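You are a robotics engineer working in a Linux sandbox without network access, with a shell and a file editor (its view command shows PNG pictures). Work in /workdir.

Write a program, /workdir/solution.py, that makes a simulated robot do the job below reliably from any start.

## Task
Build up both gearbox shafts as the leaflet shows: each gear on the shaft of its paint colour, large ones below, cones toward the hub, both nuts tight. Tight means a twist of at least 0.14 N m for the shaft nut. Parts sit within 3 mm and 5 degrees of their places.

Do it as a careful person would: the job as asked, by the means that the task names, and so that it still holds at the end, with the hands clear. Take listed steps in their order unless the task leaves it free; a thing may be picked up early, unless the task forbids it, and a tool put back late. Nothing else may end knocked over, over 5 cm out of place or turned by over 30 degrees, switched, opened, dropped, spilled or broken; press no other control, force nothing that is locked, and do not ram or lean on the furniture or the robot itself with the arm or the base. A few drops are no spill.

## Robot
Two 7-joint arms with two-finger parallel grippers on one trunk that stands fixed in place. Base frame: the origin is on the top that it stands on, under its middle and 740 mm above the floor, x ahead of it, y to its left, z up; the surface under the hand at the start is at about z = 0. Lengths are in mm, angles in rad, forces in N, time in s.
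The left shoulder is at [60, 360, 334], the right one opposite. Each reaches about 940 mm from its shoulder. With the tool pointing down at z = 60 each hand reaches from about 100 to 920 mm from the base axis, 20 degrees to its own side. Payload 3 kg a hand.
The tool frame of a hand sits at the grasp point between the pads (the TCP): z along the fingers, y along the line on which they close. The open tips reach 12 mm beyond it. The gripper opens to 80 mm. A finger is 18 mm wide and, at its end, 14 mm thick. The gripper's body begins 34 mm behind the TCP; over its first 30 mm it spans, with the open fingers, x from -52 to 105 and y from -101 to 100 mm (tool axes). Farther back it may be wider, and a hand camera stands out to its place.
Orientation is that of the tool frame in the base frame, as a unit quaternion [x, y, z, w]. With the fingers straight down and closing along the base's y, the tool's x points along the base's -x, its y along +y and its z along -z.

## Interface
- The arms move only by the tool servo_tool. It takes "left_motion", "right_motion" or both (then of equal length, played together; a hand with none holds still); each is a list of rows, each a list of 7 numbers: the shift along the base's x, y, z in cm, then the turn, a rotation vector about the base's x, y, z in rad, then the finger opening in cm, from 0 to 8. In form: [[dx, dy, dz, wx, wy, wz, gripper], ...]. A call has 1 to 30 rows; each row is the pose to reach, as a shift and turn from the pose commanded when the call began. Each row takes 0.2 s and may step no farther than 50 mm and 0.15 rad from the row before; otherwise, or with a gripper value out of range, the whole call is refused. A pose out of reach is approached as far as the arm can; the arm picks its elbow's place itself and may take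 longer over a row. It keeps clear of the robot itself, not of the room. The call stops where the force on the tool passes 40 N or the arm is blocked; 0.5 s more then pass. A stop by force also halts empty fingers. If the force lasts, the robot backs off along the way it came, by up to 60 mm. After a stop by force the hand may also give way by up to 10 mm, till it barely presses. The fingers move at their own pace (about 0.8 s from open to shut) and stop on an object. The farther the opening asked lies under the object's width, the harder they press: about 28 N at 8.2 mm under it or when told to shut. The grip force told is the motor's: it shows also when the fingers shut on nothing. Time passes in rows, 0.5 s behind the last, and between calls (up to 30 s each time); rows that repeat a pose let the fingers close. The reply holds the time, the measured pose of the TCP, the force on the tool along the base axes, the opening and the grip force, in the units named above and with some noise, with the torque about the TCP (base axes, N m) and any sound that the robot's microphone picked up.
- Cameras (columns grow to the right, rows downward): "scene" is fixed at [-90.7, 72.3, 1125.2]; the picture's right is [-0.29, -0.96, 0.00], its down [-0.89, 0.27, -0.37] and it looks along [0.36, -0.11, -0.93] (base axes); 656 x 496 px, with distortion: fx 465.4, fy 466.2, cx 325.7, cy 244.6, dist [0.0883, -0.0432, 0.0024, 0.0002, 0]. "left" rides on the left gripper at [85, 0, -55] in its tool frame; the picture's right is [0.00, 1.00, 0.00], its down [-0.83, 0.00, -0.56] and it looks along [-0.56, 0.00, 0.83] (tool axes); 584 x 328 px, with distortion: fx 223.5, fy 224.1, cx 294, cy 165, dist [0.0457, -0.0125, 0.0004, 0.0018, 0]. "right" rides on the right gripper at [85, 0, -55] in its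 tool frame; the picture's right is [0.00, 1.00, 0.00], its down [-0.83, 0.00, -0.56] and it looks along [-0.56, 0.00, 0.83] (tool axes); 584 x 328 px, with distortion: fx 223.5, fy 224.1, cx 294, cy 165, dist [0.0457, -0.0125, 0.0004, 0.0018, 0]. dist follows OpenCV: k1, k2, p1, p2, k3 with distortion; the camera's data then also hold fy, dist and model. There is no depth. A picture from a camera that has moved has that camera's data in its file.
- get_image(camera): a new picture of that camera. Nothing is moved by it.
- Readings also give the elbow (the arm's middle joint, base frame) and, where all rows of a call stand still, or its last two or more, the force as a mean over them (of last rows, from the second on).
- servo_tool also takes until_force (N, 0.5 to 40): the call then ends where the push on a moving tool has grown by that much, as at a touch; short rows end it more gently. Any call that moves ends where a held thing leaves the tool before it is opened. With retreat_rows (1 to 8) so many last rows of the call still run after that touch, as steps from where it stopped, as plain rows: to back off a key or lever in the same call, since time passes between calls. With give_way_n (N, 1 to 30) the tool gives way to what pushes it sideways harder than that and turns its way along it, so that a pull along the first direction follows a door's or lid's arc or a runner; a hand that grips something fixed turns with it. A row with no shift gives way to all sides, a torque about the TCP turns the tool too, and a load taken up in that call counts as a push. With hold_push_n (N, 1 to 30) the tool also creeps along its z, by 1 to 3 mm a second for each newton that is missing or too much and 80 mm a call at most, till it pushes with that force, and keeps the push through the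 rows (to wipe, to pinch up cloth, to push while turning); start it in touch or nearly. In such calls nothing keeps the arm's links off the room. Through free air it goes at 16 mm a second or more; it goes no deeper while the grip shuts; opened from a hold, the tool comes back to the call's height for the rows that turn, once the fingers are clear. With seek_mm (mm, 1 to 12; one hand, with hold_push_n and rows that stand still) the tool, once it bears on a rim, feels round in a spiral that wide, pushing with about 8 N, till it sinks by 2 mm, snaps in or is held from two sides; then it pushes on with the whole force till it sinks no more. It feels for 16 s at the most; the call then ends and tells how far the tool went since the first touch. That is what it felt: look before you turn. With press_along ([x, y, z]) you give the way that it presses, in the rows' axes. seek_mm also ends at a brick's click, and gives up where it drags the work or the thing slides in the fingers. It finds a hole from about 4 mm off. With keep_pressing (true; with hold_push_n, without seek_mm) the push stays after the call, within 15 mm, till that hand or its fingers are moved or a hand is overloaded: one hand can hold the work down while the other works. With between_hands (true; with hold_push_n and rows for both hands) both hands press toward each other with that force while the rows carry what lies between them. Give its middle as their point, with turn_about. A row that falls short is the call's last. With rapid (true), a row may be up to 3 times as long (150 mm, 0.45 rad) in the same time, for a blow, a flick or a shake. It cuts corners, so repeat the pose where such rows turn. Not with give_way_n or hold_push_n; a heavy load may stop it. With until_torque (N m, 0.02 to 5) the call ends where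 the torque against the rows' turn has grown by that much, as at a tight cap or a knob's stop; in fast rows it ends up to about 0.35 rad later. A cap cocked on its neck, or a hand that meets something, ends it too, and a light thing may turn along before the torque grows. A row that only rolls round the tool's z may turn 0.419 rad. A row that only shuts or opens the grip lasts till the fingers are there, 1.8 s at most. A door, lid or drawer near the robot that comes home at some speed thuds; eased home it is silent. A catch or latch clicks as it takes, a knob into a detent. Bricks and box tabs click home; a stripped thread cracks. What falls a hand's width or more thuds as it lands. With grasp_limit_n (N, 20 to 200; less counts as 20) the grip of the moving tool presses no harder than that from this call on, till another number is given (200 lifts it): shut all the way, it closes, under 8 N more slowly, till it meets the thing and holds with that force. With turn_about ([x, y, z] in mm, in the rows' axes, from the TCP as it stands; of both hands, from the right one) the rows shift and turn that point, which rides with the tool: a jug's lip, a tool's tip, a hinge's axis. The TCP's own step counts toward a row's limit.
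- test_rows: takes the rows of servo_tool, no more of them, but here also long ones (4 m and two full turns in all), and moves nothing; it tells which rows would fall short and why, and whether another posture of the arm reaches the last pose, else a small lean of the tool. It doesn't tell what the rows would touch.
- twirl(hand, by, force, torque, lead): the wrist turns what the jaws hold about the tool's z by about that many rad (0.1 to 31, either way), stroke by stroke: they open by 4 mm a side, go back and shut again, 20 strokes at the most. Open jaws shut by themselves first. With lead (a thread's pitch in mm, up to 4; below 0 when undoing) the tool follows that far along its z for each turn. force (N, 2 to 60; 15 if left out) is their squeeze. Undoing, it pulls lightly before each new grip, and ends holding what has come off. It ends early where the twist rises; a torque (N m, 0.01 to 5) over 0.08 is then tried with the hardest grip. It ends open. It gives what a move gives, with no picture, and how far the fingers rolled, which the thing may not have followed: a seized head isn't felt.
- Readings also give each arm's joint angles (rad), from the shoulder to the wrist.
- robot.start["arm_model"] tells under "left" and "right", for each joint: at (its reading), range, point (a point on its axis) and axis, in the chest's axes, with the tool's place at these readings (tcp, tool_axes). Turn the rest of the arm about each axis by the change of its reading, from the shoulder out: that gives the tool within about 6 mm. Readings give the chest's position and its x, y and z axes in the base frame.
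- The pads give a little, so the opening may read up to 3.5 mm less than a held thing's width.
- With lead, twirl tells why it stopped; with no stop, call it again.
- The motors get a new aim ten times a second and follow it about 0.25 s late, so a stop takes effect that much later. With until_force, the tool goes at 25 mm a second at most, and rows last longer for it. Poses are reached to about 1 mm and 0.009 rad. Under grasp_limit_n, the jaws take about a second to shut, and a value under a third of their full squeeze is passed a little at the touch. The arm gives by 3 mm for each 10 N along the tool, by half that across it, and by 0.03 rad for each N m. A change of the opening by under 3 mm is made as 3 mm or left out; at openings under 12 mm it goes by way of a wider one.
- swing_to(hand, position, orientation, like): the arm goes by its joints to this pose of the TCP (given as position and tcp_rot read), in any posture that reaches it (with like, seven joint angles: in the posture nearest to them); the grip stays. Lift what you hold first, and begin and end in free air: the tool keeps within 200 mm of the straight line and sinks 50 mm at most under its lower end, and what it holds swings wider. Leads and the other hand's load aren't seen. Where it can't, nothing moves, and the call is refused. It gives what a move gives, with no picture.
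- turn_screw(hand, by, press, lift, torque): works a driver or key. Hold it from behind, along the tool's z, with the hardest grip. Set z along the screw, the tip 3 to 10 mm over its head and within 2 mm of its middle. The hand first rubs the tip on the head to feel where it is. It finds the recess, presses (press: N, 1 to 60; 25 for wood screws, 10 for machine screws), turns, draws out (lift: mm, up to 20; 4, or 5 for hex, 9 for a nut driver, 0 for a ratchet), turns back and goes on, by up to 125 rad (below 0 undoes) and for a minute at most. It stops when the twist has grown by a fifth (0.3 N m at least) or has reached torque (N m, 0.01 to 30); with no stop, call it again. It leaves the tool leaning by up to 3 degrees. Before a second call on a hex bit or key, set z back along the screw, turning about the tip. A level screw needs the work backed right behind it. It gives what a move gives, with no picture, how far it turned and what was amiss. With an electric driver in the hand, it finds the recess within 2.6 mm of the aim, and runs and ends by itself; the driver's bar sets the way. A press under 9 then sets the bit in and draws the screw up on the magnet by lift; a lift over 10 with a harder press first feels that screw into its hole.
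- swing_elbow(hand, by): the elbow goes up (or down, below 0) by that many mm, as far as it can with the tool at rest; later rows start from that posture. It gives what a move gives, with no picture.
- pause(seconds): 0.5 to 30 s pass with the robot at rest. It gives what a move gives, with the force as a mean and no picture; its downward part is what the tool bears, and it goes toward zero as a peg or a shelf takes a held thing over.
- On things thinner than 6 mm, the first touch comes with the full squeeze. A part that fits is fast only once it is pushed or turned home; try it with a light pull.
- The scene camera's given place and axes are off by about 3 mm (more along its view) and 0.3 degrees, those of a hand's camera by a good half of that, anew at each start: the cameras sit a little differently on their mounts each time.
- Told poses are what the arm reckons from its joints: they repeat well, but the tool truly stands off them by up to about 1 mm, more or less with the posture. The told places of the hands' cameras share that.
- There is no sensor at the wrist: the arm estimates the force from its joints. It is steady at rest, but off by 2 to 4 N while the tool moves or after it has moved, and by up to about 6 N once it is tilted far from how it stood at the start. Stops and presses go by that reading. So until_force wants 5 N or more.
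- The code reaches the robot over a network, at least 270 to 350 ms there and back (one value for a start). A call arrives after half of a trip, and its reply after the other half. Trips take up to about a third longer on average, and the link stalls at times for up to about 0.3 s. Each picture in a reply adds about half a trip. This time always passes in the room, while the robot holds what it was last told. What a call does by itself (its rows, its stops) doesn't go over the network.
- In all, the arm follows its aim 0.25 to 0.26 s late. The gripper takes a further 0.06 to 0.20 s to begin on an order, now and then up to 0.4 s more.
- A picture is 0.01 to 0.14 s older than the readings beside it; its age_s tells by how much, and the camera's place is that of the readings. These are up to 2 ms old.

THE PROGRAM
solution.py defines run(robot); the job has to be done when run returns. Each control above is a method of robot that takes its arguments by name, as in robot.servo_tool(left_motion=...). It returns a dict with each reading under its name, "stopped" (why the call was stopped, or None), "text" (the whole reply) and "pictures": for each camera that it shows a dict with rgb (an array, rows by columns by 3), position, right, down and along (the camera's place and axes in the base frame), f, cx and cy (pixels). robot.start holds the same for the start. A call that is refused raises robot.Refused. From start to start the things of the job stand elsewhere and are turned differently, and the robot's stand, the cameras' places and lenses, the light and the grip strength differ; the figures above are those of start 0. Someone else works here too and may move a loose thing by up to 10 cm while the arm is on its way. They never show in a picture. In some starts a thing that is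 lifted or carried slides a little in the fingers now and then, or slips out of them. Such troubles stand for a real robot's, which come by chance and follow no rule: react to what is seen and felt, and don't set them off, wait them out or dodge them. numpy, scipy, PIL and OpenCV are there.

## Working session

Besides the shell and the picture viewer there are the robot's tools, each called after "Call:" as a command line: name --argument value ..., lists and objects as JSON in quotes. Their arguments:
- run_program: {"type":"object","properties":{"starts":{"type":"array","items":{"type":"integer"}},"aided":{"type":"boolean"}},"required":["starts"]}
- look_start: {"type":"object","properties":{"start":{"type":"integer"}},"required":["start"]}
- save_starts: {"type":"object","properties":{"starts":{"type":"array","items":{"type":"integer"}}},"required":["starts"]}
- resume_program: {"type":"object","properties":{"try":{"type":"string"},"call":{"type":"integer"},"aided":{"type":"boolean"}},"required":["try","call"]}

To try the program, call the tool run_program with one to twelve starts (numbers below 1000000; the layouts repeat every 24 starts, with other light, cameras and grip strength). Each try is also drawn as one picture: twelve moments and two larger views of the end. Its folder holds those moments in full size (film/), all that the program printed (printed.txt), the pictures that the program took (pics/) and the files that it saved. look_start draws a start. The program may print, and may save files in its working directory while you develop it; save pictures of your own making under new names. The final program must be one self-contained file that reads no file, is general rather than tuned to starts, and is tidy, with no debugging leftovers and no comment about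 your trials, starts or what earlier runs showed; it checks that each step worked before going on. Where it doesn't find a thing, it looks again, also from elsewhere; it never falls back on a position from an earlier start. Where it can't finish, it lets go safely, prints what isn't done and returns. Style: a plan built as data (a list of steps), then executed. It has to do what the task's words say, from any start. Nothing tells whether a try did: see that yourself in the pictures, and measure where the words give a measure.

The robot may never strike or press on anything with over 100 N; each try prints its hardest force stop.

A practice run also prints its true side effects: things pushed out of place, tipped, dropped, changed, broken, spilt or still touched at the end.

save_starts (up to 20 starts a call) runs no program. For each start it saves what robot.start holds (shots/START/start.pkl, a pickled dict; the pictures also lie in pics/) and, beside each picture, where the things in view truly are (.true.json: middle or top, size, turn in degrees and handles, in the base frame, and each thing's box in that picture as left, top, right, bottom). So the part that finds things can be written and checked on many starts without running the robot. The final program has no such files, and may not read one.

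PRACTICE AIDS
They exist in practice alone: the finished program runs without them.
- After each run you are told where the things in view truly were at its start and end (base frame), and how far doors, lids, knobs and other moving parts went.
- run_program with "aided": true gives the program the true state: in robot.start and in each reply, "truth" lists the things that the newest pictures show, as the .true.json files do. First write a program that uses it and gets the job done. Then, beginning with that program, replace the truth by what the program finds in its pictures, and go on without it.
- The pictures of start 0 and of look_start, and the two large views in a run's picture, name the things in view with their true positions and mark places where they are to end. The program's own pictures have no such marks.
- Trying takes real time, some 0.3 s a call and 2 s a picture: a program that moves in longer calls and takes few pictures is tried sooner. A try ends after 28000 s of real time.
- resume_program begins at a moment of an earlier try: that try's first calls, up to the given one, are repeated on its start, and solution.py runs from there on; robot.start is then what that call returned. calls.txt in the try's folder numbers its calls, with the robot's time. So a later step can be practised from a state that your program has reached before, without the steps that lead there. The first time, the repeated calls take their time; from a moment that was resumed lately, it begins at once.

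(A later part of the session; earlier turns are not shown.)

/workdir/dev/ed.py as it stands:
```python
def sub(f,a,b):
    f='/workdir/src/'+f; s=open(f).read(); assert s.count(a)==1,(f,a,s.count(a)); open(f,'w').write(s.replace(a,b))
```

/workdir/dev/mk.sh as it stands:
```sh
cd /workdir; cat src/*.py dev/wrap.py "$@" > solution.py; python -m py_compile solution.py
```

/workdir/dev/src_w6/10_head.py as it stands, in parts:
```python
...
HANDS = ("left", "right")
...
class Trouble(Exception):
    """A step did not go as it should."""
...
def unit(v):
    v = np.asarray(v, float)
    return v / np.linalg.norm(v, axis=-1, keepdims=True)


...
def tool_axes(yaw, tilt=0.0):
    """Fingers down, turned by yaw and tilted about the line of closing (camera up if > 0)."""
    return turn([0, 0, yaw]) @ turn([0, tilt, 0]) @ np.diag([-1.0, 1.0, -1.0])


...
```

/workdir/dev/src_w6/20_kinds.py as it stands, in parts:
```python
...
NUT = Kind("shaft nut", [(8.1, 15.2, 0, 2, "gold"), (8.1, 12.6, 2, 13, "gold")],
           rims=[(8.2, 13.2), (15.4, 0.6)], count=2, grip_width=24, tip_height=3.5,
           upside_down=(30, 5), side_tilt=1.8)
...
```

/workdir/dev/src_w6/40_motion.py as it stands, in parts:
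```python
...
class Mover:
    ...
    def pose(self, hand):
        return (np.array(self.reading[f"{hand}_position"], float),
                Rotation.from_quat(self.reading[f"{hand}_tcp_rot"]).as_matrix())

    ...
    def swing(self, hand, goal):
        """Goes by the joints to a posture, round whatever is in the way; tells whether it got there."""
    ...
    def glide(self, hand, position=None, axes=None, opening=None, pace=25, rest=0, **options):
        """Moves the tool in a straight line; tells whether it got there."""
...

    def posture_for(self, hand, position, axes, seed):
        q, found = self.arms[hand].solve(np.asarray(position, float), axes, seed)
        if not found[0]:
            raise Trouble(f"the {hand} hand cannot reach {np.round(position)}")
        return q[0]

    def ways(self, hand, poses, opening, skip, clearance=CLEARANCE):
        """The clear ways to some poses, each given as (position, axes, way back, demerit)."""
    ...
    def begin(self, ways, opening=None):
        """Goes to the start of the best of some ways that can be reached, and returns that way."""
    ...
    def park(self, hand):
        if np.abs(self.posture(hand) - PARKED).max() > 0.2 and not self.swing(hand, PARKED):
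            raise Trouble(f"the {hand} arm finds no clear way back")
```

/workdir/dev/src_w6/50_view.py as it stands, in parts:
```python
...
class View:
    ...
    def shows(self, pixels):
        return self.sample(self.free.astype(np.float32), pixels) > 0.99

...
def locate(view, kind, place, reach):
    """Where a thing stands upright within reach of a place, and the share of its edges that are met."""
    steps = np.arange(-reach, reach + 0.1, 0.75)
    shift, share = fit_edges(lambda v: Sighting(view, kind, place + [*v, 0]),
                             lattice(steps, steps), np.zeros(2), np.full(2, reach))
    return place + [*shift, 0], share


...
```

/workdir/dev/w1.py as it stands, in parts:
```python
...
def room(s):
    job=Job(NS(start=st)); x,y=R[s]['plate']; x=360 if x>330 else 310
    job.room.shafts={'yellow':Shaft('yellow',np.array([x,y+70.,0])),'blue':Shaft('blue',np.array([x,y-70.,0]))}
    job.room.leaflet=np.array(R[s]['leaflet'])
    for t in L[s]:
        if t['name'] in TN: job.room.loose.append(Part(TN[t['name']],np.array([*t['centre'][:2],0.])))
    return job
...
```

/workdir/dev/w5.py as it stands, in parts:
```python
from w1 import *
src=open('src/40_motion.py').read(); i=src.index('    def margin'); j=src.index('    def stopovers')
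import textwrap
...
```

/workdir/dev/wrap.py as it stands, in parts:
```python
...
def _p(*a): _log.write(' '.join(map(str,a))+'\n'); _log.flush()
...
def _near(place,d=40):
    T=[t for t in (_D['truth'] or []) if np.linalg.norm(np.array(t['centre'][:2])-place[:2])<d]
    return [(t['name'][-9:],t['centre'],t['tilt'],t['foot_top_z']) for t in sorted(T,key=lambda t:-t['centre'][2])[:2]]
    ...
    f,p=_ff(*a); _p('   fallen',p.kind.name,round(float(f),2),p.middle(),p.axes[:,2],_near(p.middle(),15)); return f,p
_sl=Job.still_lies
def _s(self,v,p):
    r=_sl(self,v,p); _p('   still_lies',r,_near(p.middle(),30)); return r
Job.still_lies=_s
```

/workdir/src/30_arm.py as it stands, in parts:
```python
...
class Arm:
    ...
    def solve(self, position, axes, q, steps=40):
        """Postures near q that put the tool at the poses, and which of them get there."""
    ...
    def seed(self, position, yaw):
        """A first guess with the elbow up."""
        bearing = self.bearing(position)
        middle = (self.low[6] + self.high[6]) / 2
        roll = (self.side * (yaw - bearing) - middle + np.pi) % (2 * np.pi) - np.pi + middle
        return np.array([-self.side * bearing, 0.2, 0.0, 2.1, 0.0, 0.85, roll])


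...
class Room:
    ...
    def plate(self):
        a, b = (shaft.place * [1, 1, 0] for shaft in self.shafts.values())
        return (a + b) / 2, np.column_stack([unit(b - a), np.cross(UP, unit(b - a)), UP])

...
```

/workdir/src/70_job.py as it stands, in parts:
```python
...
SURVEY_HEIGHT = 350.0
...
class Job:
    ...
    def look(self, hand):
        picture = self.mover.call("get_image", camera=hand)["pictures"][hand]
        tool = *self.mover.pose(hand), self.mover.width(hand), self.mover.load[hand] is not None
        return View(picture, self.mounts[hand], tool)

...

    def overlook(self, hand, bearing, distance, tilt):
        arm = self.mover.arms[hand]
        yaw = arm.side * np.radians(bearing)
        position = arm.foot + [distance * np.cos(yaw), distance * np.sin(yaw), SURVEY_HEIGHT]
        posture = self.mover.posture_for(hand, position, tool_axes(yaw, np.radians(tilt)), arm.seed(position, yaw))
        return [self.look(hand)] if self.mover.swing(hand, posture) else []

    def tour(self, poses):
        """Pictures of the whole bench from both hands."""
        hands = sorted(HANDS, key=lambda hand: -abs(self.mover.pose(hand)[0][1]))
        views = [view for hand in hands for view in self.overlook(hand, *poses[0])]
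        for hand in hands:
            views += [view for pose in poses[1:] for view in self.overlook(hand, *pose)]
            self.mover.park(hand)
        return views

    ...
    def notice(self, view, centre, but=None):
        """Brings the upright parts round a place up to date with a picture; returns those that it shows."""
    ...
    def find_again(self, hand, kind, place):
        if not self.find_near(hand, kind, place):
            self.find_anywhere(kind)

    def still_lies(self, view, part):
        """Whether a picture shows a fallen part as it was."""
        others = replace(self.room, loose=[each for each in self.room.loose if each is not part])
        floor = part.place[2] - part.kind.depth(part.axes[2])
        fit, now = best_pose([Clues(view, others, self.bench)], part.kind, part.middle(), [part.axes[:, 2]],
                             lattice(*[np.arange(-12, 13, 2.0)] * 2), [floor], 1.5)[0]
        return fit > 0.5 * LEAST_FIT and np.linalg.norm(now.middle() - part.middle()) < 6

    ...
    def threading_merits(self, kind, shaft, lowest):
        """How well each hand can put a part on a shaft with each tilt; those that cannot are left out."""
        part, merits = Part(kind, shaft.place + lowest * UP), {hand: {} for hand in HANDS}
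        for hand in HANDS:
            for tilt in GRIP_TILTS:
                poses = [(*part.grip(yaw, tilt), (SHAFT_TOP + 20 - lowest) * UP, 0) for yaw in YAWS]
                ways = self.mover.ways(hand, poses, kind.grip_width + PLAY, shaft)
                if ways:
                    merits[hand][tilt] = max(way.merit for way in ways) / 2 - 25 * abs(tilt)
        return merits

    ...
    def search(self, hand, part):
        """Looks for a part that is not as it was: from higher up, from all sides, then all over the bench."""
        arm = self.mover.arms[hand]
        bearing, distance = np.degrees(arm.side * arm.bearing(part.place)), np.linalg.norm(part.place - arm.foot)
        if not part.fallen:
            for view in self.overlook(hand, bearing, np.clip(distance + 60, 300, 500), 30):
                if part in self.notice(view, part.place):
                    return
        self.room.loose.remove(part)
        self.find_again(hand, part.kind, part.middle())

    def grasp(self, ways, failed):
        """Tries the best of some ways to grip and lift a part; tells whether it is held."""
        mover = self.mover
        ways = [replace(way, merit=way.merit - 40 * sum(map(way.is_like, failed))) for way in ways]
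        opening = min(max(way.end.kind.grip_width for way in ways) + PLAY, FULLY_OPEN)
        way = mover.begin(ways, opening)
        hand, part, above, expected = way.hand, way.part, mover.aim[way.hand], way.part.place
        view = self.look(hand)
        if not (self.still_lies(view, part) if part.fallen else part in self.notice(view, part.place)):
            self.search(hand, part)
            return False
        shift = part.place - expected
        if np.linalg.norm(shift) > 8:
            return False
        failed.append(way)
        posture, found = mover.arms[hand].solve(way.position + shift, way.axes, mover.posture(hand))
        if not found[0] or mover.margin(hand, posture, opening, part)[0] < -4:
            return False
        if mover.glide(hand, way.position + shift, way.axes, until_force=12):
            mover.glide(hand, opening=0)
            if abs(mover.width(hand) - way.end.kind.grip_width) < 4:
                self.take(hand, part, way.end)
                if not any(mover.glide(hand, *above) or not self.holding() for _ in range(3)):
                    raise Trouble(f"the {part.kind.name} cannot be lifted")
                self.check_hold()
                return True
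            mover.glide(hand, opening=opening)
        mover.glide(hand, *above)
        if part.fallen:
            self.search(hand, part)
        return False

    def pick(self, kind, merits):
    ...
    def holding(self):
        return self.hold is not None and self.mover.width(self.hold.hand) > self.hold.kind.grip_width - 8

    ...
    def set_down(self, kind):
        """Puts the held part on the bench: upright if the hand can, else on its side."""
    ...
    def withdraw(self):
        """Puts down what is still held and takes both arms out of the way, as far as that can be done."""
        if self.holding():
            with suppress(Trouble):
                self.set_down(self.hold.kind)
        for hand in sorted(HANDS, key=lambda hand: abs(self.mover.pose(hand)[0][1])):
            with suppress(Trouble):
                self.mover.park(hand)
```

```bash
cd /workdir/dev && python - <<'EOF'
from ed import sub
sub('20_kinds.py','rims=[(8.2, 13.2), (15.4, 0.6)]','rims=[(8.2, 13.2), (8.1, 1), (15.4, 0.6)]')
sub('70_job.py','''max(way.merit for way in ways) / 2 - 25 * abs(tilt)''','''max(way.merit for way in ways) / 2 - (100 if kind is NUT else 25) * abs(tilt)''')
sub('70_job.py','''    def still_lies(self, view, part):
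        """Whether a picture shows a fallen part as it was."""
        others =''','''    def shows(self, view, part):
        """Whether a picture shows a part: an upright one near its place, which is noted, or a fallen one as it was."""
        if not part.fallen:
            if part in self.notice(view, part.place):
                return True
            place, share = locate(view, part.kind, part.place, 3)
            if share > 0.6:
                part.place = place
            return share > 0.6
        others =''')
sub('70_job.py','''        """Looks for a part that is not as it was: from higher up, from all sides, then all over the bench."""
        arm = self.mover.arms[hand]
        bearing, distance = np.degrees(arm.side * arm.bearing(part.place)), np.linalg.norm(part.place - arm.foot)
        if not part.fallen:
            for view in self.overlook(hand, bearing, np.clip(distance + 60, 300, 500), 30):
                if part in self.notice(view, part.place):
                    return
        self.room.loose.remove(part)
        self.find_again(hand, part.kind, part.middle())
''','''        """Looks for a part from higher up, from all sides, then all over the bench; tells if it lies as it did."""
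        arm, middle = self.mover.arms[hand], part.middle()
        bearing, distance = np.degrees(arm.side * arm.bearing(middle)), np.linalg.norm(middle - arm.foot)
        if not part.fallen:
            for view in self.overlook(hand, bearing, np.clip(distance + 60, 300, 500), 30):
                if part in self.notice(view, part.place):
                    return np.linalg.norm(part.middle() - middle) < 4
        self.room.loose.remove(part)
        self.find_again(hand, part.kind, middle)
        found = self.room.loose[-1]
        if np.linalg.norm(found.middle() - middle) > 4 or abs(found.axes[:, 2] @ part.axes[:, 2]) < 0.98:
            return False
        self.room.loose[-1] = part
        return True
''')
sub('70_job.py','''        view = self.look(hand)
        if not (self.still_lies(view, part) if part.fallen else part in self.notice(view, part.place)):
            self.search(hand, part)
            return False
        shift''','''        if not self.shows(self.look(hand), part):
            if not self.search(hand, part):
                return False
            mover.begin([way], opening)
        shift''')
sub('70_job.py','''        if mover.glide(hand, way.position + shift, way.axes, until_force=12):
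            mover.glide(hand, opening=0)
''','''        if mover.glide(hand, way.position + shift + 3 * unit(above[0] - way.position), way.axes, until_force=12):
            mover.glide(hand, way.position + shift, pace=1, until_force=8)
            mover.glide(hand, opening=0)
''')
sub('70_job.py','''        if part.fallen:
            self.search(hand, part)
        return False
''','''        if part.fallen:
            self.search(hand, part)
        return False
''')
s=open('wrap.py').read().replace('Job.still_lies','Job.shows').replace("r=_sl(self,v,p); _p('   still_lies',r,_near(p.middle(),30)); return r","r=_sl(self,v,p)\n    if p.fallen or not r: _p('   shows',r,_near(p.middle(),30))\n    return r"); open('wrap.py','w').write(s)
EOF
cd ..; sh dev/res.sh 047_start83 274
```

```text
(no output)
```

Call:
resume_program --try "047_start83" --call 274 --aided true

```text
start 83: the program ran to its end; ended at 1029 s after 121 calls; force stops 0; side effects: none; picture: runs/048_start83/film.png
truly, at the start (base frame, mm): ball bearing middle [294.0, 190.0, 7.0], turned 162.0 degrees; large yellow marked gear middle [182.0, 72.0, 14.0], turned 51.0 degrees; brass synchro ring middle [224.0, 291.0, 4.0], turned 127.0 degrees; synchro hub middle [433.0, 424.0, 11.0], turned 49.0 degrees; brass synchro ring middle [284.0, 377.0, 4.0], turned 44.0 degrees; small yellow marked gear middle [440.0, 50.0, 14.0], turned -49.0 degrees; ball bearing middle [265.0, -470.0, 7.0], turned -149.0 degrees; large blue marked gear middle [245.0, -81.0, 14.0], turned 2.0 degrees; brass synchro ring middle [491.0, -52.0, 4.0], turned -139.0 degrees; synchro hub middle [204.0, -213.0, 11.0], turned -20.0 degrees; brass synchro ring middle [383.0, -262.0, 4.0],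 turned 36.0 degrees; small blue marked gear middle [550.0, 352.0, 14.0], turned 164.0 degrees; shaft nut middle [421.0, 212.0, 7.0], turned -94.0 degrees; leaflet middle [660.0, -81.0, 133.0], turned -95.0 degrees
truly, at the end (base frame, mm): large yellow marked gear middle [360.0, 80.0, 68.0], turned -47.0 degrees; brass synchro ring middle [360.0, 80.0, 99.0], turned 81.0 degrees; synchro hub middle [360.0, 80.0, 88.0], turned 36.0 degrees; small yellow marked gear middle [360.0, 80.0, 109.0], turned 26.0 degrees; ball bearing middle [360.0, -60.0, 47.0], turned -45.0 degrees; large blue marked gear middle [360.0, -60.0, 68.0], turned -22.0 degrees; brass synchro ring middle [360.0, -60.0, 99.0], turned -50.0 degrees; synchro hub middle [360.0, -60.0, 88.0], turned 16.0 degrees; small blue marked gear middle [360.0, -60.0, 109.0], turned 155.0 degrees; shaft nut middle [360.0, 80.0, 130.0], turned -73.0 degrees; shaft nut middle [360.0, -60.0, 130.0], turned 74.0 degrees
Both shafts are built up and both nuts are tight.
```

```bash
cd /workdir && sh dev/mk.sh
```

```text
(no output)
```

Call:
run_program --starts '[140,141,142,143,144,145]' --aided true

```text
start 140: the program ran to its end; ended at 1073 s after 396 calls; force stops 0; side effects: none; picture: runs/049_start140/film.png
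truly, at the start (base frame, mm): ball bearing middle [216.0, 179.0, 7.0], turned 140.0 degrees; large yellow marked gear middle [484.0, 344.0, 14.0], turned -5.0 degrees; brass synchro ring middle [180.0, 355.0, 4.0], turned 106.0 degrees; synchro hub middle [480.0, 227.0, 11.0], turned 155.0 degrees; brass synchro ring middle [381.0, 349.0, 4.0], turned 107.0 degrees; small yellow marked gear middle [549.0, -171.0, 14.0], turned -32.0 degrees; ball bearing middle [396.0, -139.0, 7.0], turned 26.0 degrees; large blue marked gear middle [475.0, -334.0, 14.0], turned 167.0 degrees; brass synchro ring middle [223.0, -4.0, 4.0], turned 151.0 degrees; synchro hub middle [318.0, -297.0, 11.0], turned -100.0 degrees; brass synchro ring middle [299.0, -87.0, 4.0], turned -145.0 degrees; shaft nut middle [443.0, 20.0, 7.0], turned 157.0 degrees; shaft nut middle [476.0, 117.0, 7.0], turned -113.0 degrees; leaflet middle [684.0, 194.0, 133.0], turned -84.0 degrees
truly, at the end (base frame, mm): large yellow marked gear middle [360.0, 180.0, 68.0], turned 9.0 degrees; brass synchro ring middle [360.0, 40.0, 99.0], turned 59.0 degrees; small yellow marked gear middle [360.0, 180.0, 109.0], turned -30.0 degrees; large blue marked gear middle [360.0, 40.0, 68.0], turned 176.0 degrees; synchro hub middle [360.0, 40.0, 88.0], turned -63.0 degrees; small blue marked gear middle [360.0, 40.0, 109.0], turned -174.0 degrees; shaft nut middle [360.0, 40.0, 130.0], turned -55.0 degrees
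Trying again: the synchro hub has slipped out of the fingers.
Both shafts are built up and both nuts are tight.

start 141: the program ran to its end; ended at 1058 s after 386 calls; force stops 1, the hardest at 40 N; side effects: none; picture: runs/049_start141/film.png
truly, at the start (base frame, mm): ball bearing middle [188.0, 265.0, 7.0], turned 107.0 degrees; large yellow marked gear middle [496.0, -69.0, 14.0], turned 16.0 degrees; brass synchro ring middle [405.0, 105.0, 4.0], turned -7.0 degrees; synchro hub middle [404.0, 192.0, 11.0], turned -82.0 degrees; brass synchro ring middle [265.0, 287.0, 4.0], turned 166.0 degrees; small yellow marked gear middle [468.0, -254.0, 14.0], turned -36.0 degrees; ball bearing middle [601.0, -332.0, 7.0], turned -98.0 degrees; large blue marked gear middle [175.0, 56.0, 14.0], turned -135.0 degrees; brass synchro ring middle [493.0, -394.0, 4.0], turned 159.0 degrees; synchro hub middle [233.0, -261.0, 11.0], turned -145.0 degrees; brass synchro ring middle [182.0, -420.0, 4.0], turned -49.0 degrees; small blue marked gear middle [282.0, -45.0, 14.0], turned 168.0 degrees; shaft nut middle [290.0, 98.0, 7.0], turned -160.0 degrees; shaft nut middle [333.0, -400.0, 7.0], turned 17.0 degrees; leaflet middle [683.0, -24.0, 133.0], turned -87.0 degrees
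truly, at the end (base frame, mm): ball bearing middle [360.0, -160.0, 47.0], turned 73.0 degrees; large yellow marked gear middle [360.0, -20.0, 68.0], turned -69.0 degrees; synchro hub middle [360.0, -20.0, 88.0], turned -60.0 degrees; brass synchro ring middle [360.0, -20.0, 99.0], turned 114.0 degrees; small yellow marked gear middle [360.0, -20.0, 109.0], turned -77.0 degrees; large blue marked gear middle [360.0, -160.0, 68.0], turned 109.0 degrees; synchro hub middle [360.0, -160.0, 88.0], turned -99.0 degrees; brass synchro ring middle [360.0, -160.0, 99.0], turned -15.0 degrees; small blue marked gear middle [360.0, -160.0, 109.0], turned 18.0 degrees; shaft nut middle [360.0, -20.0, 130.0], turned -123.0 degrees; shaft nut middle [360.0, -160.0, 130.0], turned 64.0 degrees
Both shafts are built up and both nuts are tight.

start 142: the program ran to its end; ended at 1158 s after 429 calls; force stops 0; side effects: none; picture: runs/049_start142/film.png
truly, at the start (base frame, mm): ball bearing middle [153.0, -119.0, 7.0], turned -103.0 degrees; large yellow marked gear middle [498.0, 135.0, 14.0], turned -179.0 degrees; brass synchro ring middle [461.0, 234.0, 4.0], turned 165.0 degrees; synchro hub middle [389.0, 138.0, 11.0], turned -159.0 degrees; small yellow marked gear middle [213.0, -405.0, 14.0], turned -10.0 degrees; ball bearing middle [166.0, -543.0, 7.0], turned 49.0 degrees; large blue marked gear middle [184.0, -220.0, 14.0], turned 112.0 degrees; brass synchro ring middle [373.0, -343.0, 4.0], turned -101.0 degrees; synchro hub middle [422.0, -538.0, 11.0], turned 66.0 degrees; brass synchro ring middle [250.0, -600.0, 4.0], turned -58.0 degrees; small blue marked gear middle [423.0, -41.0, 14.0], turned -179.0 degrees; shaft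 nut middle [441.0, 39.0, 7.0], turned -93.0 degrees; shaft nut middle [466.0, -404.0, 7.0], turned -151.0 degrees; leaflet middle [584.0, -147.0, 133.0], turned -93.0 degrees
truly, at the end (base frame, mm): large yellow marked gear middle [310.0, -70.0, 68.0], turned -179.0 degrees; synchro hub middle [310.0, -70.0, 88.0], turned -141.0 degrees; brass synchro ring middle [309.0, -210.0, 99.0], turned 56.0 degrees; small yellow marked gear middle [310.0, -70.0, 109.0], turned 57.0 degrees; ball bearing middle [310.0, -210.0, 47.0], turned 138.0 degrees; large blue marked gear middle [310.0, -210.0, 68.0], turned -162.0 degrees; brass synchro ring middle [310.0, -70.0, 99.0], turned -36.0 degrees; synchro hub middle [310.0, -210.0, 88.0], turned 128.0 degrees; small blue marked gear middle [310.0, -210.0, 109.0], turned -111.0 degrees; shaft nut middle [310.0, -70.0, 130.0], turned -150.0 degrees; shaft nut middle [310.0, -210.0, 130.0], turned -42.0 degrees; camshaft middle [370.0, 799.0, 36.0], turned -90.0 degrees
Trying again: the large blue gear has slipped out of the fingers.
Trying again: the synchro hub has slipped out of the fingers.
Both shafts are built up and both nuts are tight.

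start 143: the program ran to its end; ended at 1190 s after 453 calls; force stops 0; side effects: none; picture: runs/049_start143/film.png
truly, at the start (base frame, mm): ball bearing middle [272.0, 210.0, 7.0], turned -169.0 degrees; large yellow marked gear middle [385.0, 183.0, 14.0], turned -81.0 degrees; brass synchro ring middle [383.0, 337.0, 4.0], turned 96.0 degrees; synchro hub middle [192.0, 19.0, 11.0], turned 11.0 degrees; brass synchro ring middle [211.0, 340.0, 4.0], turned 57.0 degrees; small yellow marked gear middle [542.0, -378.0, 14.0], turned -98.0 degrees; ball bearing middle [195.0, -242.0, 7.0], turned 101.0 degrees; large blue marked gear middle [485.0, -200.0, 14.0], turned 99.0 degrees; brass synchro ring middle [267.0, -217.0, 4.0], turned 93.0 degrees; synchro hub middle [154.0, -143.0, 11.0], turned -8.0 degrees; brass synchro ring middle [362.0, -267.0, 4.0], turned 162.0 degrees; small blue marked gear middle [498.0, -15.0, 14.0], turned 58.0 degrees; shaft nut middle [492.0, 271.0, 7.0], turned -139.0 degrees; shaft nut middle [464.0, -368.0, 7.0], turned -30.0 degrees; leaflet middle [692.0, 24.0, 133.0], turned -93.0 degrees
truly, at the end (base frame, mm): large yellow marked gear middle [360.0, 30.0, 68.0], turned -54.0 degrees; synchro hub middle [360.0, 30.0, 88.0], turned -70.0 degrees; brass synchro ring middle [360.0, -109.0, 99.0], turned 75.0 degrees; small yellow marked gear middle [360.0, 30.0, 109.0], turned -92.0 degrees; ball bearing middle [360.0, -110.0, 47.0], turned 157.0 degrees; large blue marked gear middle [360.0, -110.0, 68.0], turned 64.0 degrees; synchro hub middle [360.0, -110.0, 88.0], turned 51.0 degrees; brass synchro ring middle [360.0, 30.0, 99.0], turned -111.0 degrees; small blue marked gear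 middle [360.0, -110.0, 109.0], turned 151.0 degrees; shaft nut middle [360.0, -110.0, 130.0], turned -149.0 degrees; shaft nut middle [360.0, 30.0, 130.0], turned -38.0 degrees
Trying again: the synchro ring has slipped out of the fingers.
Trying again: the left arm was stopped: stopped (left hand): the held thing left the tool; the commanded pose is now the measured one.
Trying again: the synchro ring has slipped out of the fingers.
Both shafts are built up and both nuts are tight.

start 144: the program ran to its end; ended at 1106 s after 398 calls; force stops 0; side effects: none; picture: runs/049_start144/film.png
truly, at the start (base frame, mm): ball bearing middle [132.0, 10.0, 7.0], turned 157.0 degrees; large yellow marked gear middle [381.0, 265.0, 14.0], turned 29.0 degrees; brass synchro ring middle [267.0, 225.0, 4.0], turned 156.0 degrees; synchro hub middle [594.0, 288.0, 11.0], turned -64.0 degrees; brass synchro ring middle [524.0, 34.0, 4.0], turned 161.0 degrees; small yellow marked gear middle [239.0, -451.0, 14.0], turned -46.0 degrees; ball bearing middle [553.0, -340.0, 7.0], turned -122.0 degrees; large blue marked gear middle [404.0, -253.0, 14.0], turned 43.0 degrees; brass synchro ring middle [259.0, -3.0, 4.0], turned -120.0 degrees; synchro hub middle [296.0, -249.0, 11.0], turned 114.0 degrees; brass synchro ring middle [142.0, -260.0, 4.0], turned -113.0 degrees; small blue marked gear middle [155.0, 248.0, 14.0], turned -137.0 degrees; shaft nut middle [509.0, -39.0, 7.0], turned -142.0 degrees; shaft nut middle [208.0, -89.0, 7.0], turned -22.0 degrees; leaflet middle [677.0, -19.0, 133.0], turned -88.0 degrees
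truly, at the end (base frame, mm): ball bearing middle [360.0, -60.0, 47.0], turned -6.0 degrees; large yellow marked gear middle [360.0, 80.0, 68.0], turned 2.0 degrees; synchro hub middle [360.0, 81.0, 88.0], turned -46.0 degrees; small yellow marked gear middle [360.0, 80.0, 109.0], turned 40.0 degrees; large blue marked gear middle [360.0, -59.0, 68.0], turned 29.0 degrees; brass synchro ring middle [360.0, 81.0, 99.0], turned -163.0 degrees; synchro hub middle [360.0, -59.0, 88.0], turned 128.0 degrees; brass synchro ring middle [360.0, -60.0, 99.0], turned -158.0 degrees; small blue marked gear middle [360.0, -60.0, 109.0], turned -117.0 degrees; shaft nut middle [360.0, -60.0, 130.0], turned -67.0 degrees; shaft nut middle [360.0, 80.0, 130.0], turned 46.0 degrees
Both shafts are built up and both nuts are tight.

start 145: the program ran to its end; ended at 1028 s after 377 calls; force stops 1, the hardest at 40 N; side effects: none; picture: runs/049_start145/film.png
truly, at the start (base frame, mm): ball bearing middle [258.0, 352.0, 7.0], turned 162.0 degrees; large yellow marked gear middle [343.0, 128.0, 14.0], turned -5.0 degrees; brass synchro ring middle [587.0, 219.0, 4.0], turned 27.0 degrees; synchro hub middle [300.0, 271.0, 11.0], turned 98.0 degrees; brass synchro ring middle [493.0, 280.0, 4.0], turned -13.0 degrees; small yellow marked gear middle [315.0, -473.0, 14.0], turned -63.0 degrees; ball bearing middle [460.0, -79.0, 7.0], turned 88.0 degrees; large blue marked gear middle [213.0, -197.0, 14.0], turned -59.0 degrees; brass synchro ring middle [438.0, -300.0, 4.0], turned -178.0 degrees; synchro hub middle [235.0, -328.0, 11.0], turned 55.0 degrees; brass synchro ring middle [547.0, -415.0, 4.0], turned 92.0 degrees; small blue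 marked gear middle [162.0, 31.0, 14.0], turned -16.0 degrees; shaft nut middle [333.0, -369.0, 7.0], turned -32.0 degrees; leaflet middle [642.0, -98.0, 133.0], turned -87.0 degrees
truly, at the end (base frame, mm): ball bearing middle [360.0, -160.0, 47.0], turned 57.0 degrees; large yellow marked gear middle [360.0, -20.0, 68.0], turned 32.0 degrees; brass synchro ring middle [360.0, -160.0, 99.0], turned 27.0 degrees; synchro hub middle [360.0, -20.0, 88.0], turned 62.0 degrees; small yellow marked gear middle [360.0, -20.0, 109.0], turned 16.0 degrees; large blue marked gear middle [360.0, -160.0, 68.0], turned 1.0 degrees; synchro hub middle [360.0, -160.0, 88.0], turned 28.0 degrees; small blue marked gear middle [360.0, -160.0, 109.0], turned 59.0 degrees; shaft nut middle [360.0, -160.0, 130.0], turned 4.0 degrees; camshaft bearing cap middle [280.0, 875.0, 9.0], turned -90.0 degrees; camshaft bearing cap middle [280.0, 935.0, 9.0], turned -90.0 degrees; camshaft middle [420.0, 849.0, 36.0], turned -90.0 degrees
Both shafts are built up and both nuts are tight.
```

```bash
cd /workdir && for s in 141 145; do grep -n -B7 -A6 "passed its limit" runs/049_start$s/log.txt | cut -c1-200; echo; done; ls runs/049_start140 | grep -v pkl; tail -30 runs/049_start140/calls.txt | cut -c1-150 | head -5
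```

```text
242-    170  355.7 swing_ r [459.1  91.5 267.4] [-1.5  1.8 -2.4] 29.1   
243-    171  358.2 swing_ r [364.1 -15.4 176.7] [ 1.1 -2.5 -1.4] 29.1   
244-   way 20 right 58 yaw 45 tilt 60 [0.83 0.61 0.   1.67 0.04 1.9  0.03] 
245-    172  359.2 servo_ r [364.1 -15.4 176.6] [ 1.2 -2.6 -1.3] 29.1   
246-    173  363.2 servo_ r [364.3 -15.3 100. ] [-0.1 -1.7 -1.5] 29.1   
247-    174  365.2 servo_ r [365.3 -14.8  95.2] [ 2.5 -2.7  8.4] 29.1   
248-    175  366.9 servo_ r [365.1 -14.3  95.1] [ 0.8 -4.1 17.8] 29.4   
249:    176  368.8 servo_ r [367.3 -12.8  94.7] [ 1.1 -3.3 -2.3] 28.9 stopped in row 3 (right hand): the force on the tool passed its limit at 40 N (the readings are from after the stop)  
250-    177  370.5 servo_ r [363.7 -16.1 177.1] [ 1.7 -3.2 -2.4] 28.9   
251-## put a synchro ring on the blue shaft call 177 30
252-    178  375.3 swing_ r [ 403.1 -585.5  206.3] [ 0.7 -0.5 -1.2] 28.9   
253-    179  378.1 swing_ r [ 238.4 -816.6  367.7] [-1.3 -1.6 -0.3] 28.9   
254-    180  379.6 servo_ l [237.3 816.2 368.1] [-1.4  0.1  0.1] 62.7   
255-    181  382.0 swing_ l [600.3 665.7 325. ] [-2.5  1.3  1.4] 62.7   

270-    188  369.5 swing_ l [312.9 266.8  75.9] [ 1.1  1.7 -2. ] 76.2   
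271-   way 189 left 69 yaw -15 tilt 30 [ 0.34  0.07 -0.01  2.78  0.05  0.8   0.02] 
272-    189 pic [ 85.69   0.34 -53.81]
273-   found 1 [('nchro hub', 300, 272, 0.82)]
274-   loc synchro hub 0.77 [299.38 271.28   0.  ] [('nchro hub', [300.0, 271.0, 11.0], 0, [0.0, 22.0])]
275-    190  373.1 servo_ l [298.8 271.   25.8] [ 2.4  1.1 -2.5] 76.2   
276-    191  374.7 servo_ l [298.9 271.   23.1] [ 1.1  0.3 -2.4] 76.2   
277:    192  375.8 servo_ l [299.  271.   23.1] [ 2.   0.1 -2.7] 59.9 stopped in row 1 (left hand): the force on the tool passed its limit at 40 N (the readings are from after the stop)  
278-    193  377.2 servo_ l [313.5 267.2  76.8] [ 2.   0.6 -6.2] 59.9   
279-    194  379.2 swing_ l [431.5 148.2 175.9] [ 2.   1.5 -4. ] 59.9   
280-    195  381.4 swing_ l [359.9 -19.3 181.2] [ 2.9  0.9 -4.8] 59.9   
281-   way 17 left 61 yaw -52 tilt 30 [ 0.9   0.31  0.    2.03 -0.    1.32  0.  ] 
282-    196 pic [ 85.87   0.19 -53.56]
283-   fit synchro hub [-0.03 -0.16  0.92  0.   -0.  ] 0.63 [360.12 -19.78 159.02] [('nchro hub', [361.0, -20.0, 169.0], 1, [158.0, 181.0]), ('chro ring', [360.0, -20.0, 77.0], 0, [73.0, 81.0])]

calls.txt
film
film.png
log.txt
pics
printed.txt
solution.py
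367 876.4 s swing_to
368 876.7 s get_image
369 878.2 s servo_tool
370 880.3 s servo_tool
371 881.8 s servo_tool
```

View /workdir/runs/049_start140/film.png

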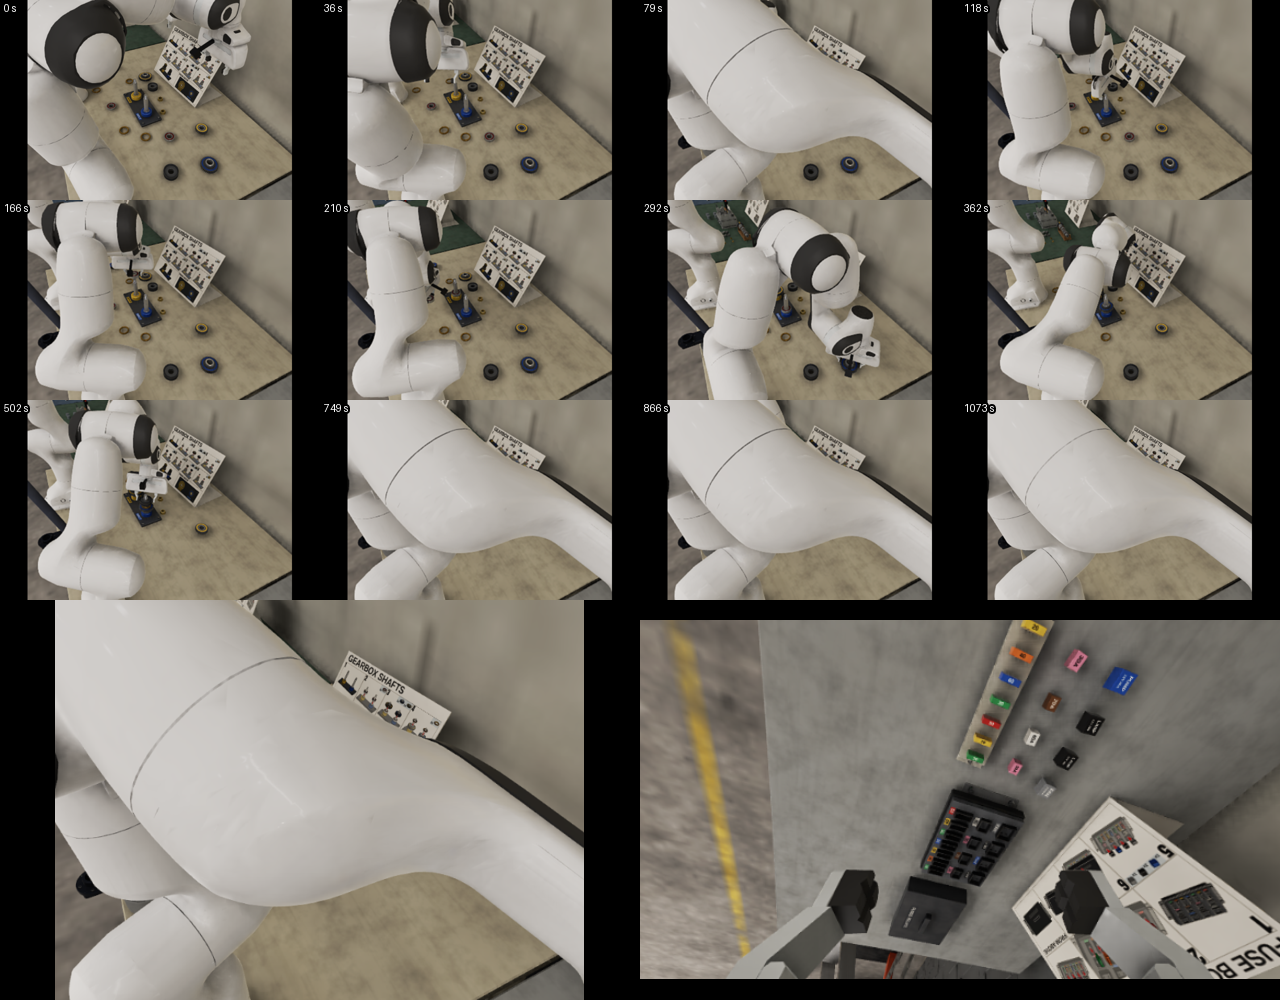

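```bash
cd /workdir && sed -n 222,243p runs/049_start141/log.txt | cut -c1-220; for r in runs/04[679]*; do echo $r $(awk '/## seat/{k=$4" "$5} /## put/{k=""} /tilt 60/&&k!=""&&k!~/bearing/{print k}' $r/log.txt | tr '\n' ';'); done; grep -h -A3 "## seat that" runs/04[679]*/log.txt | grep "   fit" | awk '{for(i=1;i<=NF;i++) if($i ~ /\]$/){print $2,$3,$(i+1); break}}' | sort | awk '{k=$1" "$2; a[k]=a[k]" "$3} END{for(k in a) print k, a[k]}'
```

```text
   found 1 [('chro ring', 492, -394, 0.89)]
   loc synchro ring 0.85 [ 492.38 -394.      0.  ] [('chro ring', [493.0, -394.0, 4.0], 0, [0.0, 8.0])]
    157  333.7 servo_ r [ 492.7 -393.7   16.4] [-0.5  1.9 -1.6] 62.4   
    158  335.4 servo_ r [ 492.4 -393.7   13.2] [-0.2  1.3 -2.4] 62.4   
    159  337.1 servo_ r [ 492.4 -393.7   13.4] [-0.1  1.2 -2.4] 47.3   
    160  338.6 servo_ r [ 494.3 -392.4   68.9] [ 0.8 -0.3 -2.7] 47.3   
    161  341.1 swing_ r [360.2 -19.7 171.9] [ 0.1  0.6 -1.6] 47.3   
   way 24 right 61 yaw 49 tilt 0 [ 0.85 -0.01  0.    2.56  0.    0.57 -0.  ] [-0.16 -0.    0.16  0.    0.   -0.   -0.01]
    162 pic [ 84.81   1.03 -55.18]
   fit synchro ring [-0.03  0.27  0.13  0.   -0.01] 0.83 [360.01 -19.45 158.63] [('chro ring', [360.0, -19.0, 162.0], 1, [158.0, 167.0]), ('rked gear', [360.0, -20.0, 68.0], 0, [54.0, 81.0])]
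   fit synchro ring [0. 0. 0. 0. 0.] 0.78 [360.22 -19.62 158.5 ] [('chro ring', [360.0, -19.0, 162.0], 1, [158.0, 167.0]), ('rked gear', [360.0, -20.0, 68.0], 0, [54.0, 81.0])]
    163  343.0 servo_ r [360.7 -20.1 156.7] [ 0.  -0.8 -0.7] 47.3   
    164  347.8 servo_ r [360.4 -19.8 107.1] [-1.1 -0.1 -1.4] 47.3   
    165  349.1 servo_ r [360.4 -19.8 107.2] [-1.1 -0.2 -1.1] 63.2   
    166  350.6 servo_ r [360.1 -20.3 168.3] [-0.3  0.7 -2.2] 63.2   
## seat that synchro ring call 166 30
    167  351.6 servo_ r [360.2 -20.2 168. ] [-0.4  0.9 -2.2] 63.2   
    168 pic [ 85.26   0.57 -55.19]
   fit synchro ring [-0.12 -0.64 75.51  0.05 -0.01] 0.75 [359.9  -20.36  75.4 ] [('chro ring', [361.0, -20.0, 77.0], 0, [73.0, 81.0]), ('rked gear', [360.0, -20.0, 68.0], 0, [54.0, 81.0])]
    169  353.6 servo_ r [360.2 -20.3 168. ] [-0.2  0.8 -2.1] 29.1   
    170  355.7 swing_ r [459.1  91.5 267.4] [-1.5  1.8 -2.4] 29.1   
    171  358.2 swing_ r [364.1 -15.4 176.7] [ 1.1 -2.5 -1.4] 29.1   
runs/046_start109
runs/046_start110 synchro ring;
runs/046_start135 synchro ring;
runs/046_start83
runs/046_start84
runs/046_start98
runs/047_start109
runs/047_start136
runs/047_start137
runs/047_start138 synchro ring;
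runs/047_start139 synchro ring;
runs/047_start83
runs/049_start140 synchro ring;
runs/049_start141 synchro ring;
runs/049_start142
runs/049_start143 synchro ring;
runs/049_start144 synchro ring;
runs/049_start145
synchro hub  0.63 0.64 0.67 0.69 0.7 0.7 0.7 0.71 0.72 0.72 0.72 0.75 0.75 0.75 0.78 0.78
large yellow  0.81 0.83 0.84 0.89 0.9 0.9 0.91 0.91 0.92 0.92 0.92 0.93 0.93
small blue  0.51 0.61 0.62 0.63 0.66 0.66 0.68 0.68 0.69 0.74
small yellow  0.8 0.82 0.83 0.85 0.85 0.87 0.87 0.88 0.89 0.91 0.91
synchro ring  0.64 0.64 0.65 0.66 0.66 0.66 0.67 0.67 0.69 0.69 0.7 0.7 0.7 0.71 0.71 0.71 0.72 0.72 0.72 0.73 0.75 0.75 0.75 0.77 0.77 0.77 0.77 0.77 0.79 0.79 0.81 0.84 0.86 0.87
large blue  0.77 0.79 0.82 0.84 0.85 0.85 0.85 0.85 0.86 0.87 0.88 0.89 0.89 0.89
```

```bash
cd /workdir/dev && python - <<'EOF'
from ed import sub
sub('70_job.py','''    def overlook(self, hand, bearing, distance, tilt):
        arm = self.mover.arms[hand]
        yaw = arm.side * np.radians(bearing)
        position = arm.foot + [distance * np.cos(yaw), distance * np.sin(yaw), SURVEY_HEIGHT]
        posture = self.mover.posture_for(hand, position, tool_axes(yaw, np.radians(tilt)), arm.seed(position, yaw))
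        return [self.look(hand)] if self.mover.swing(hand, posture) else []
''','''    def rise(self, hand, bearing, distance, tilt):
        """Takes a hand to a survey pose; tells whether it got there."""
        arm = self.mover.arms[hand]
        yaw = arm.side * np.radians(bearing)
        position = arm.foot + [distance * np.cos(yaw), distance * np.sin(yaw), SURVEY_HEIGHT]
        postures, found = arm.solve(position, tool_axes(yaw, np.radians(tilt)), arm.seed(position, yaw))
        return found[0] and self.mover.swing(hand, postures[0])

    def rise_over(self, hand, place, tilt):
        arm = self.mover.arms[hand]
        distance = np.clip(np.linalg.norm(place - arm.foot) + 60, 300, 550)
        return self.rise(hand, np.degrees(arm.side * arm.bearing(place)), distance, tilt)
''')
sub('70_job.py','''        views = [view for hand in hands for view in self.overlook(hand, *poses[0])]
        for hand in hands:
            views += [view for pose in poses[1:] for view in self.overlook(hand, *pose)]
''','''        views = [self.look(hand) for hand in hands if self.rise(hand, *poses[0])]
        for hand in hands:
            views += [self.look(hand) for pose in poses[1:] if self.rise(hand, *pose)]
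''')
sub('70_job.py','''        arm, middle = self.mover.arms[hand], part.middle()
        bearing, distance = np.degrees(arm.side * arm.bearing(middle)), np.linalg.norm(middle - arm.foot)
        if not part.fallen:
            for view in self.overlook(hand, bearing, np.clip(distance + 60, 300, 500), 30):
                if part in self.notice(view, part.place):
                    return np.linalg.norm(part.middle() - middle) < 4
''','''        middle = part.middle()
        if not part.fallen and self.rise_over(hand, middle, 30) and part in self.notice(self.look(hand), part.place):
            return np.linalg.norm(part.middle() - middle) < 4
''')
sub('70_job.py','''        """Puts down what is still held and takes both arms out of the way, as far as that can be done."""
        if self.holding():
            with suppress(Trouble):
                self.set_down(self.hold.kind)
        for hand in sorted(HANDS, key=lambda hand: abs(self.mover.pose(hand)[0][1])):
            with suppress(Trouble):
                self.mover.park(hand)''','''        """Puts down what is still held and takes the hands well above the work, as far as that can be done."""
        if self.holding():
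            with suppress(Trouble):
                self.set_down(self.hold.kind)
        for hand in HANDS:
            with suppress(Trouble):
                low = self.mover.pose(hand)[0][2] < SURVEY_HEIGHT - 30
                if low and not (self.room.shafts and self.rise_over(hand, self.room.plate()[0], 0)):
                    self.mover.park(hand)''')
sub('40_motion.py','''    def posture_for(self, hand, position, axes, seed):
        q, found = self.arms[hand].solve(np.asarray(position, float), axes, seed)
        if not found[0]:
            raise Trouble(f"the {hand} hand cannot reach {np.round(position)}")
        return q[0]

''','')
EOF
cd ..; grep -n "posture_for\|overlook" src/*.py; sh dev/mk.sh
```

```text
(no output)
```

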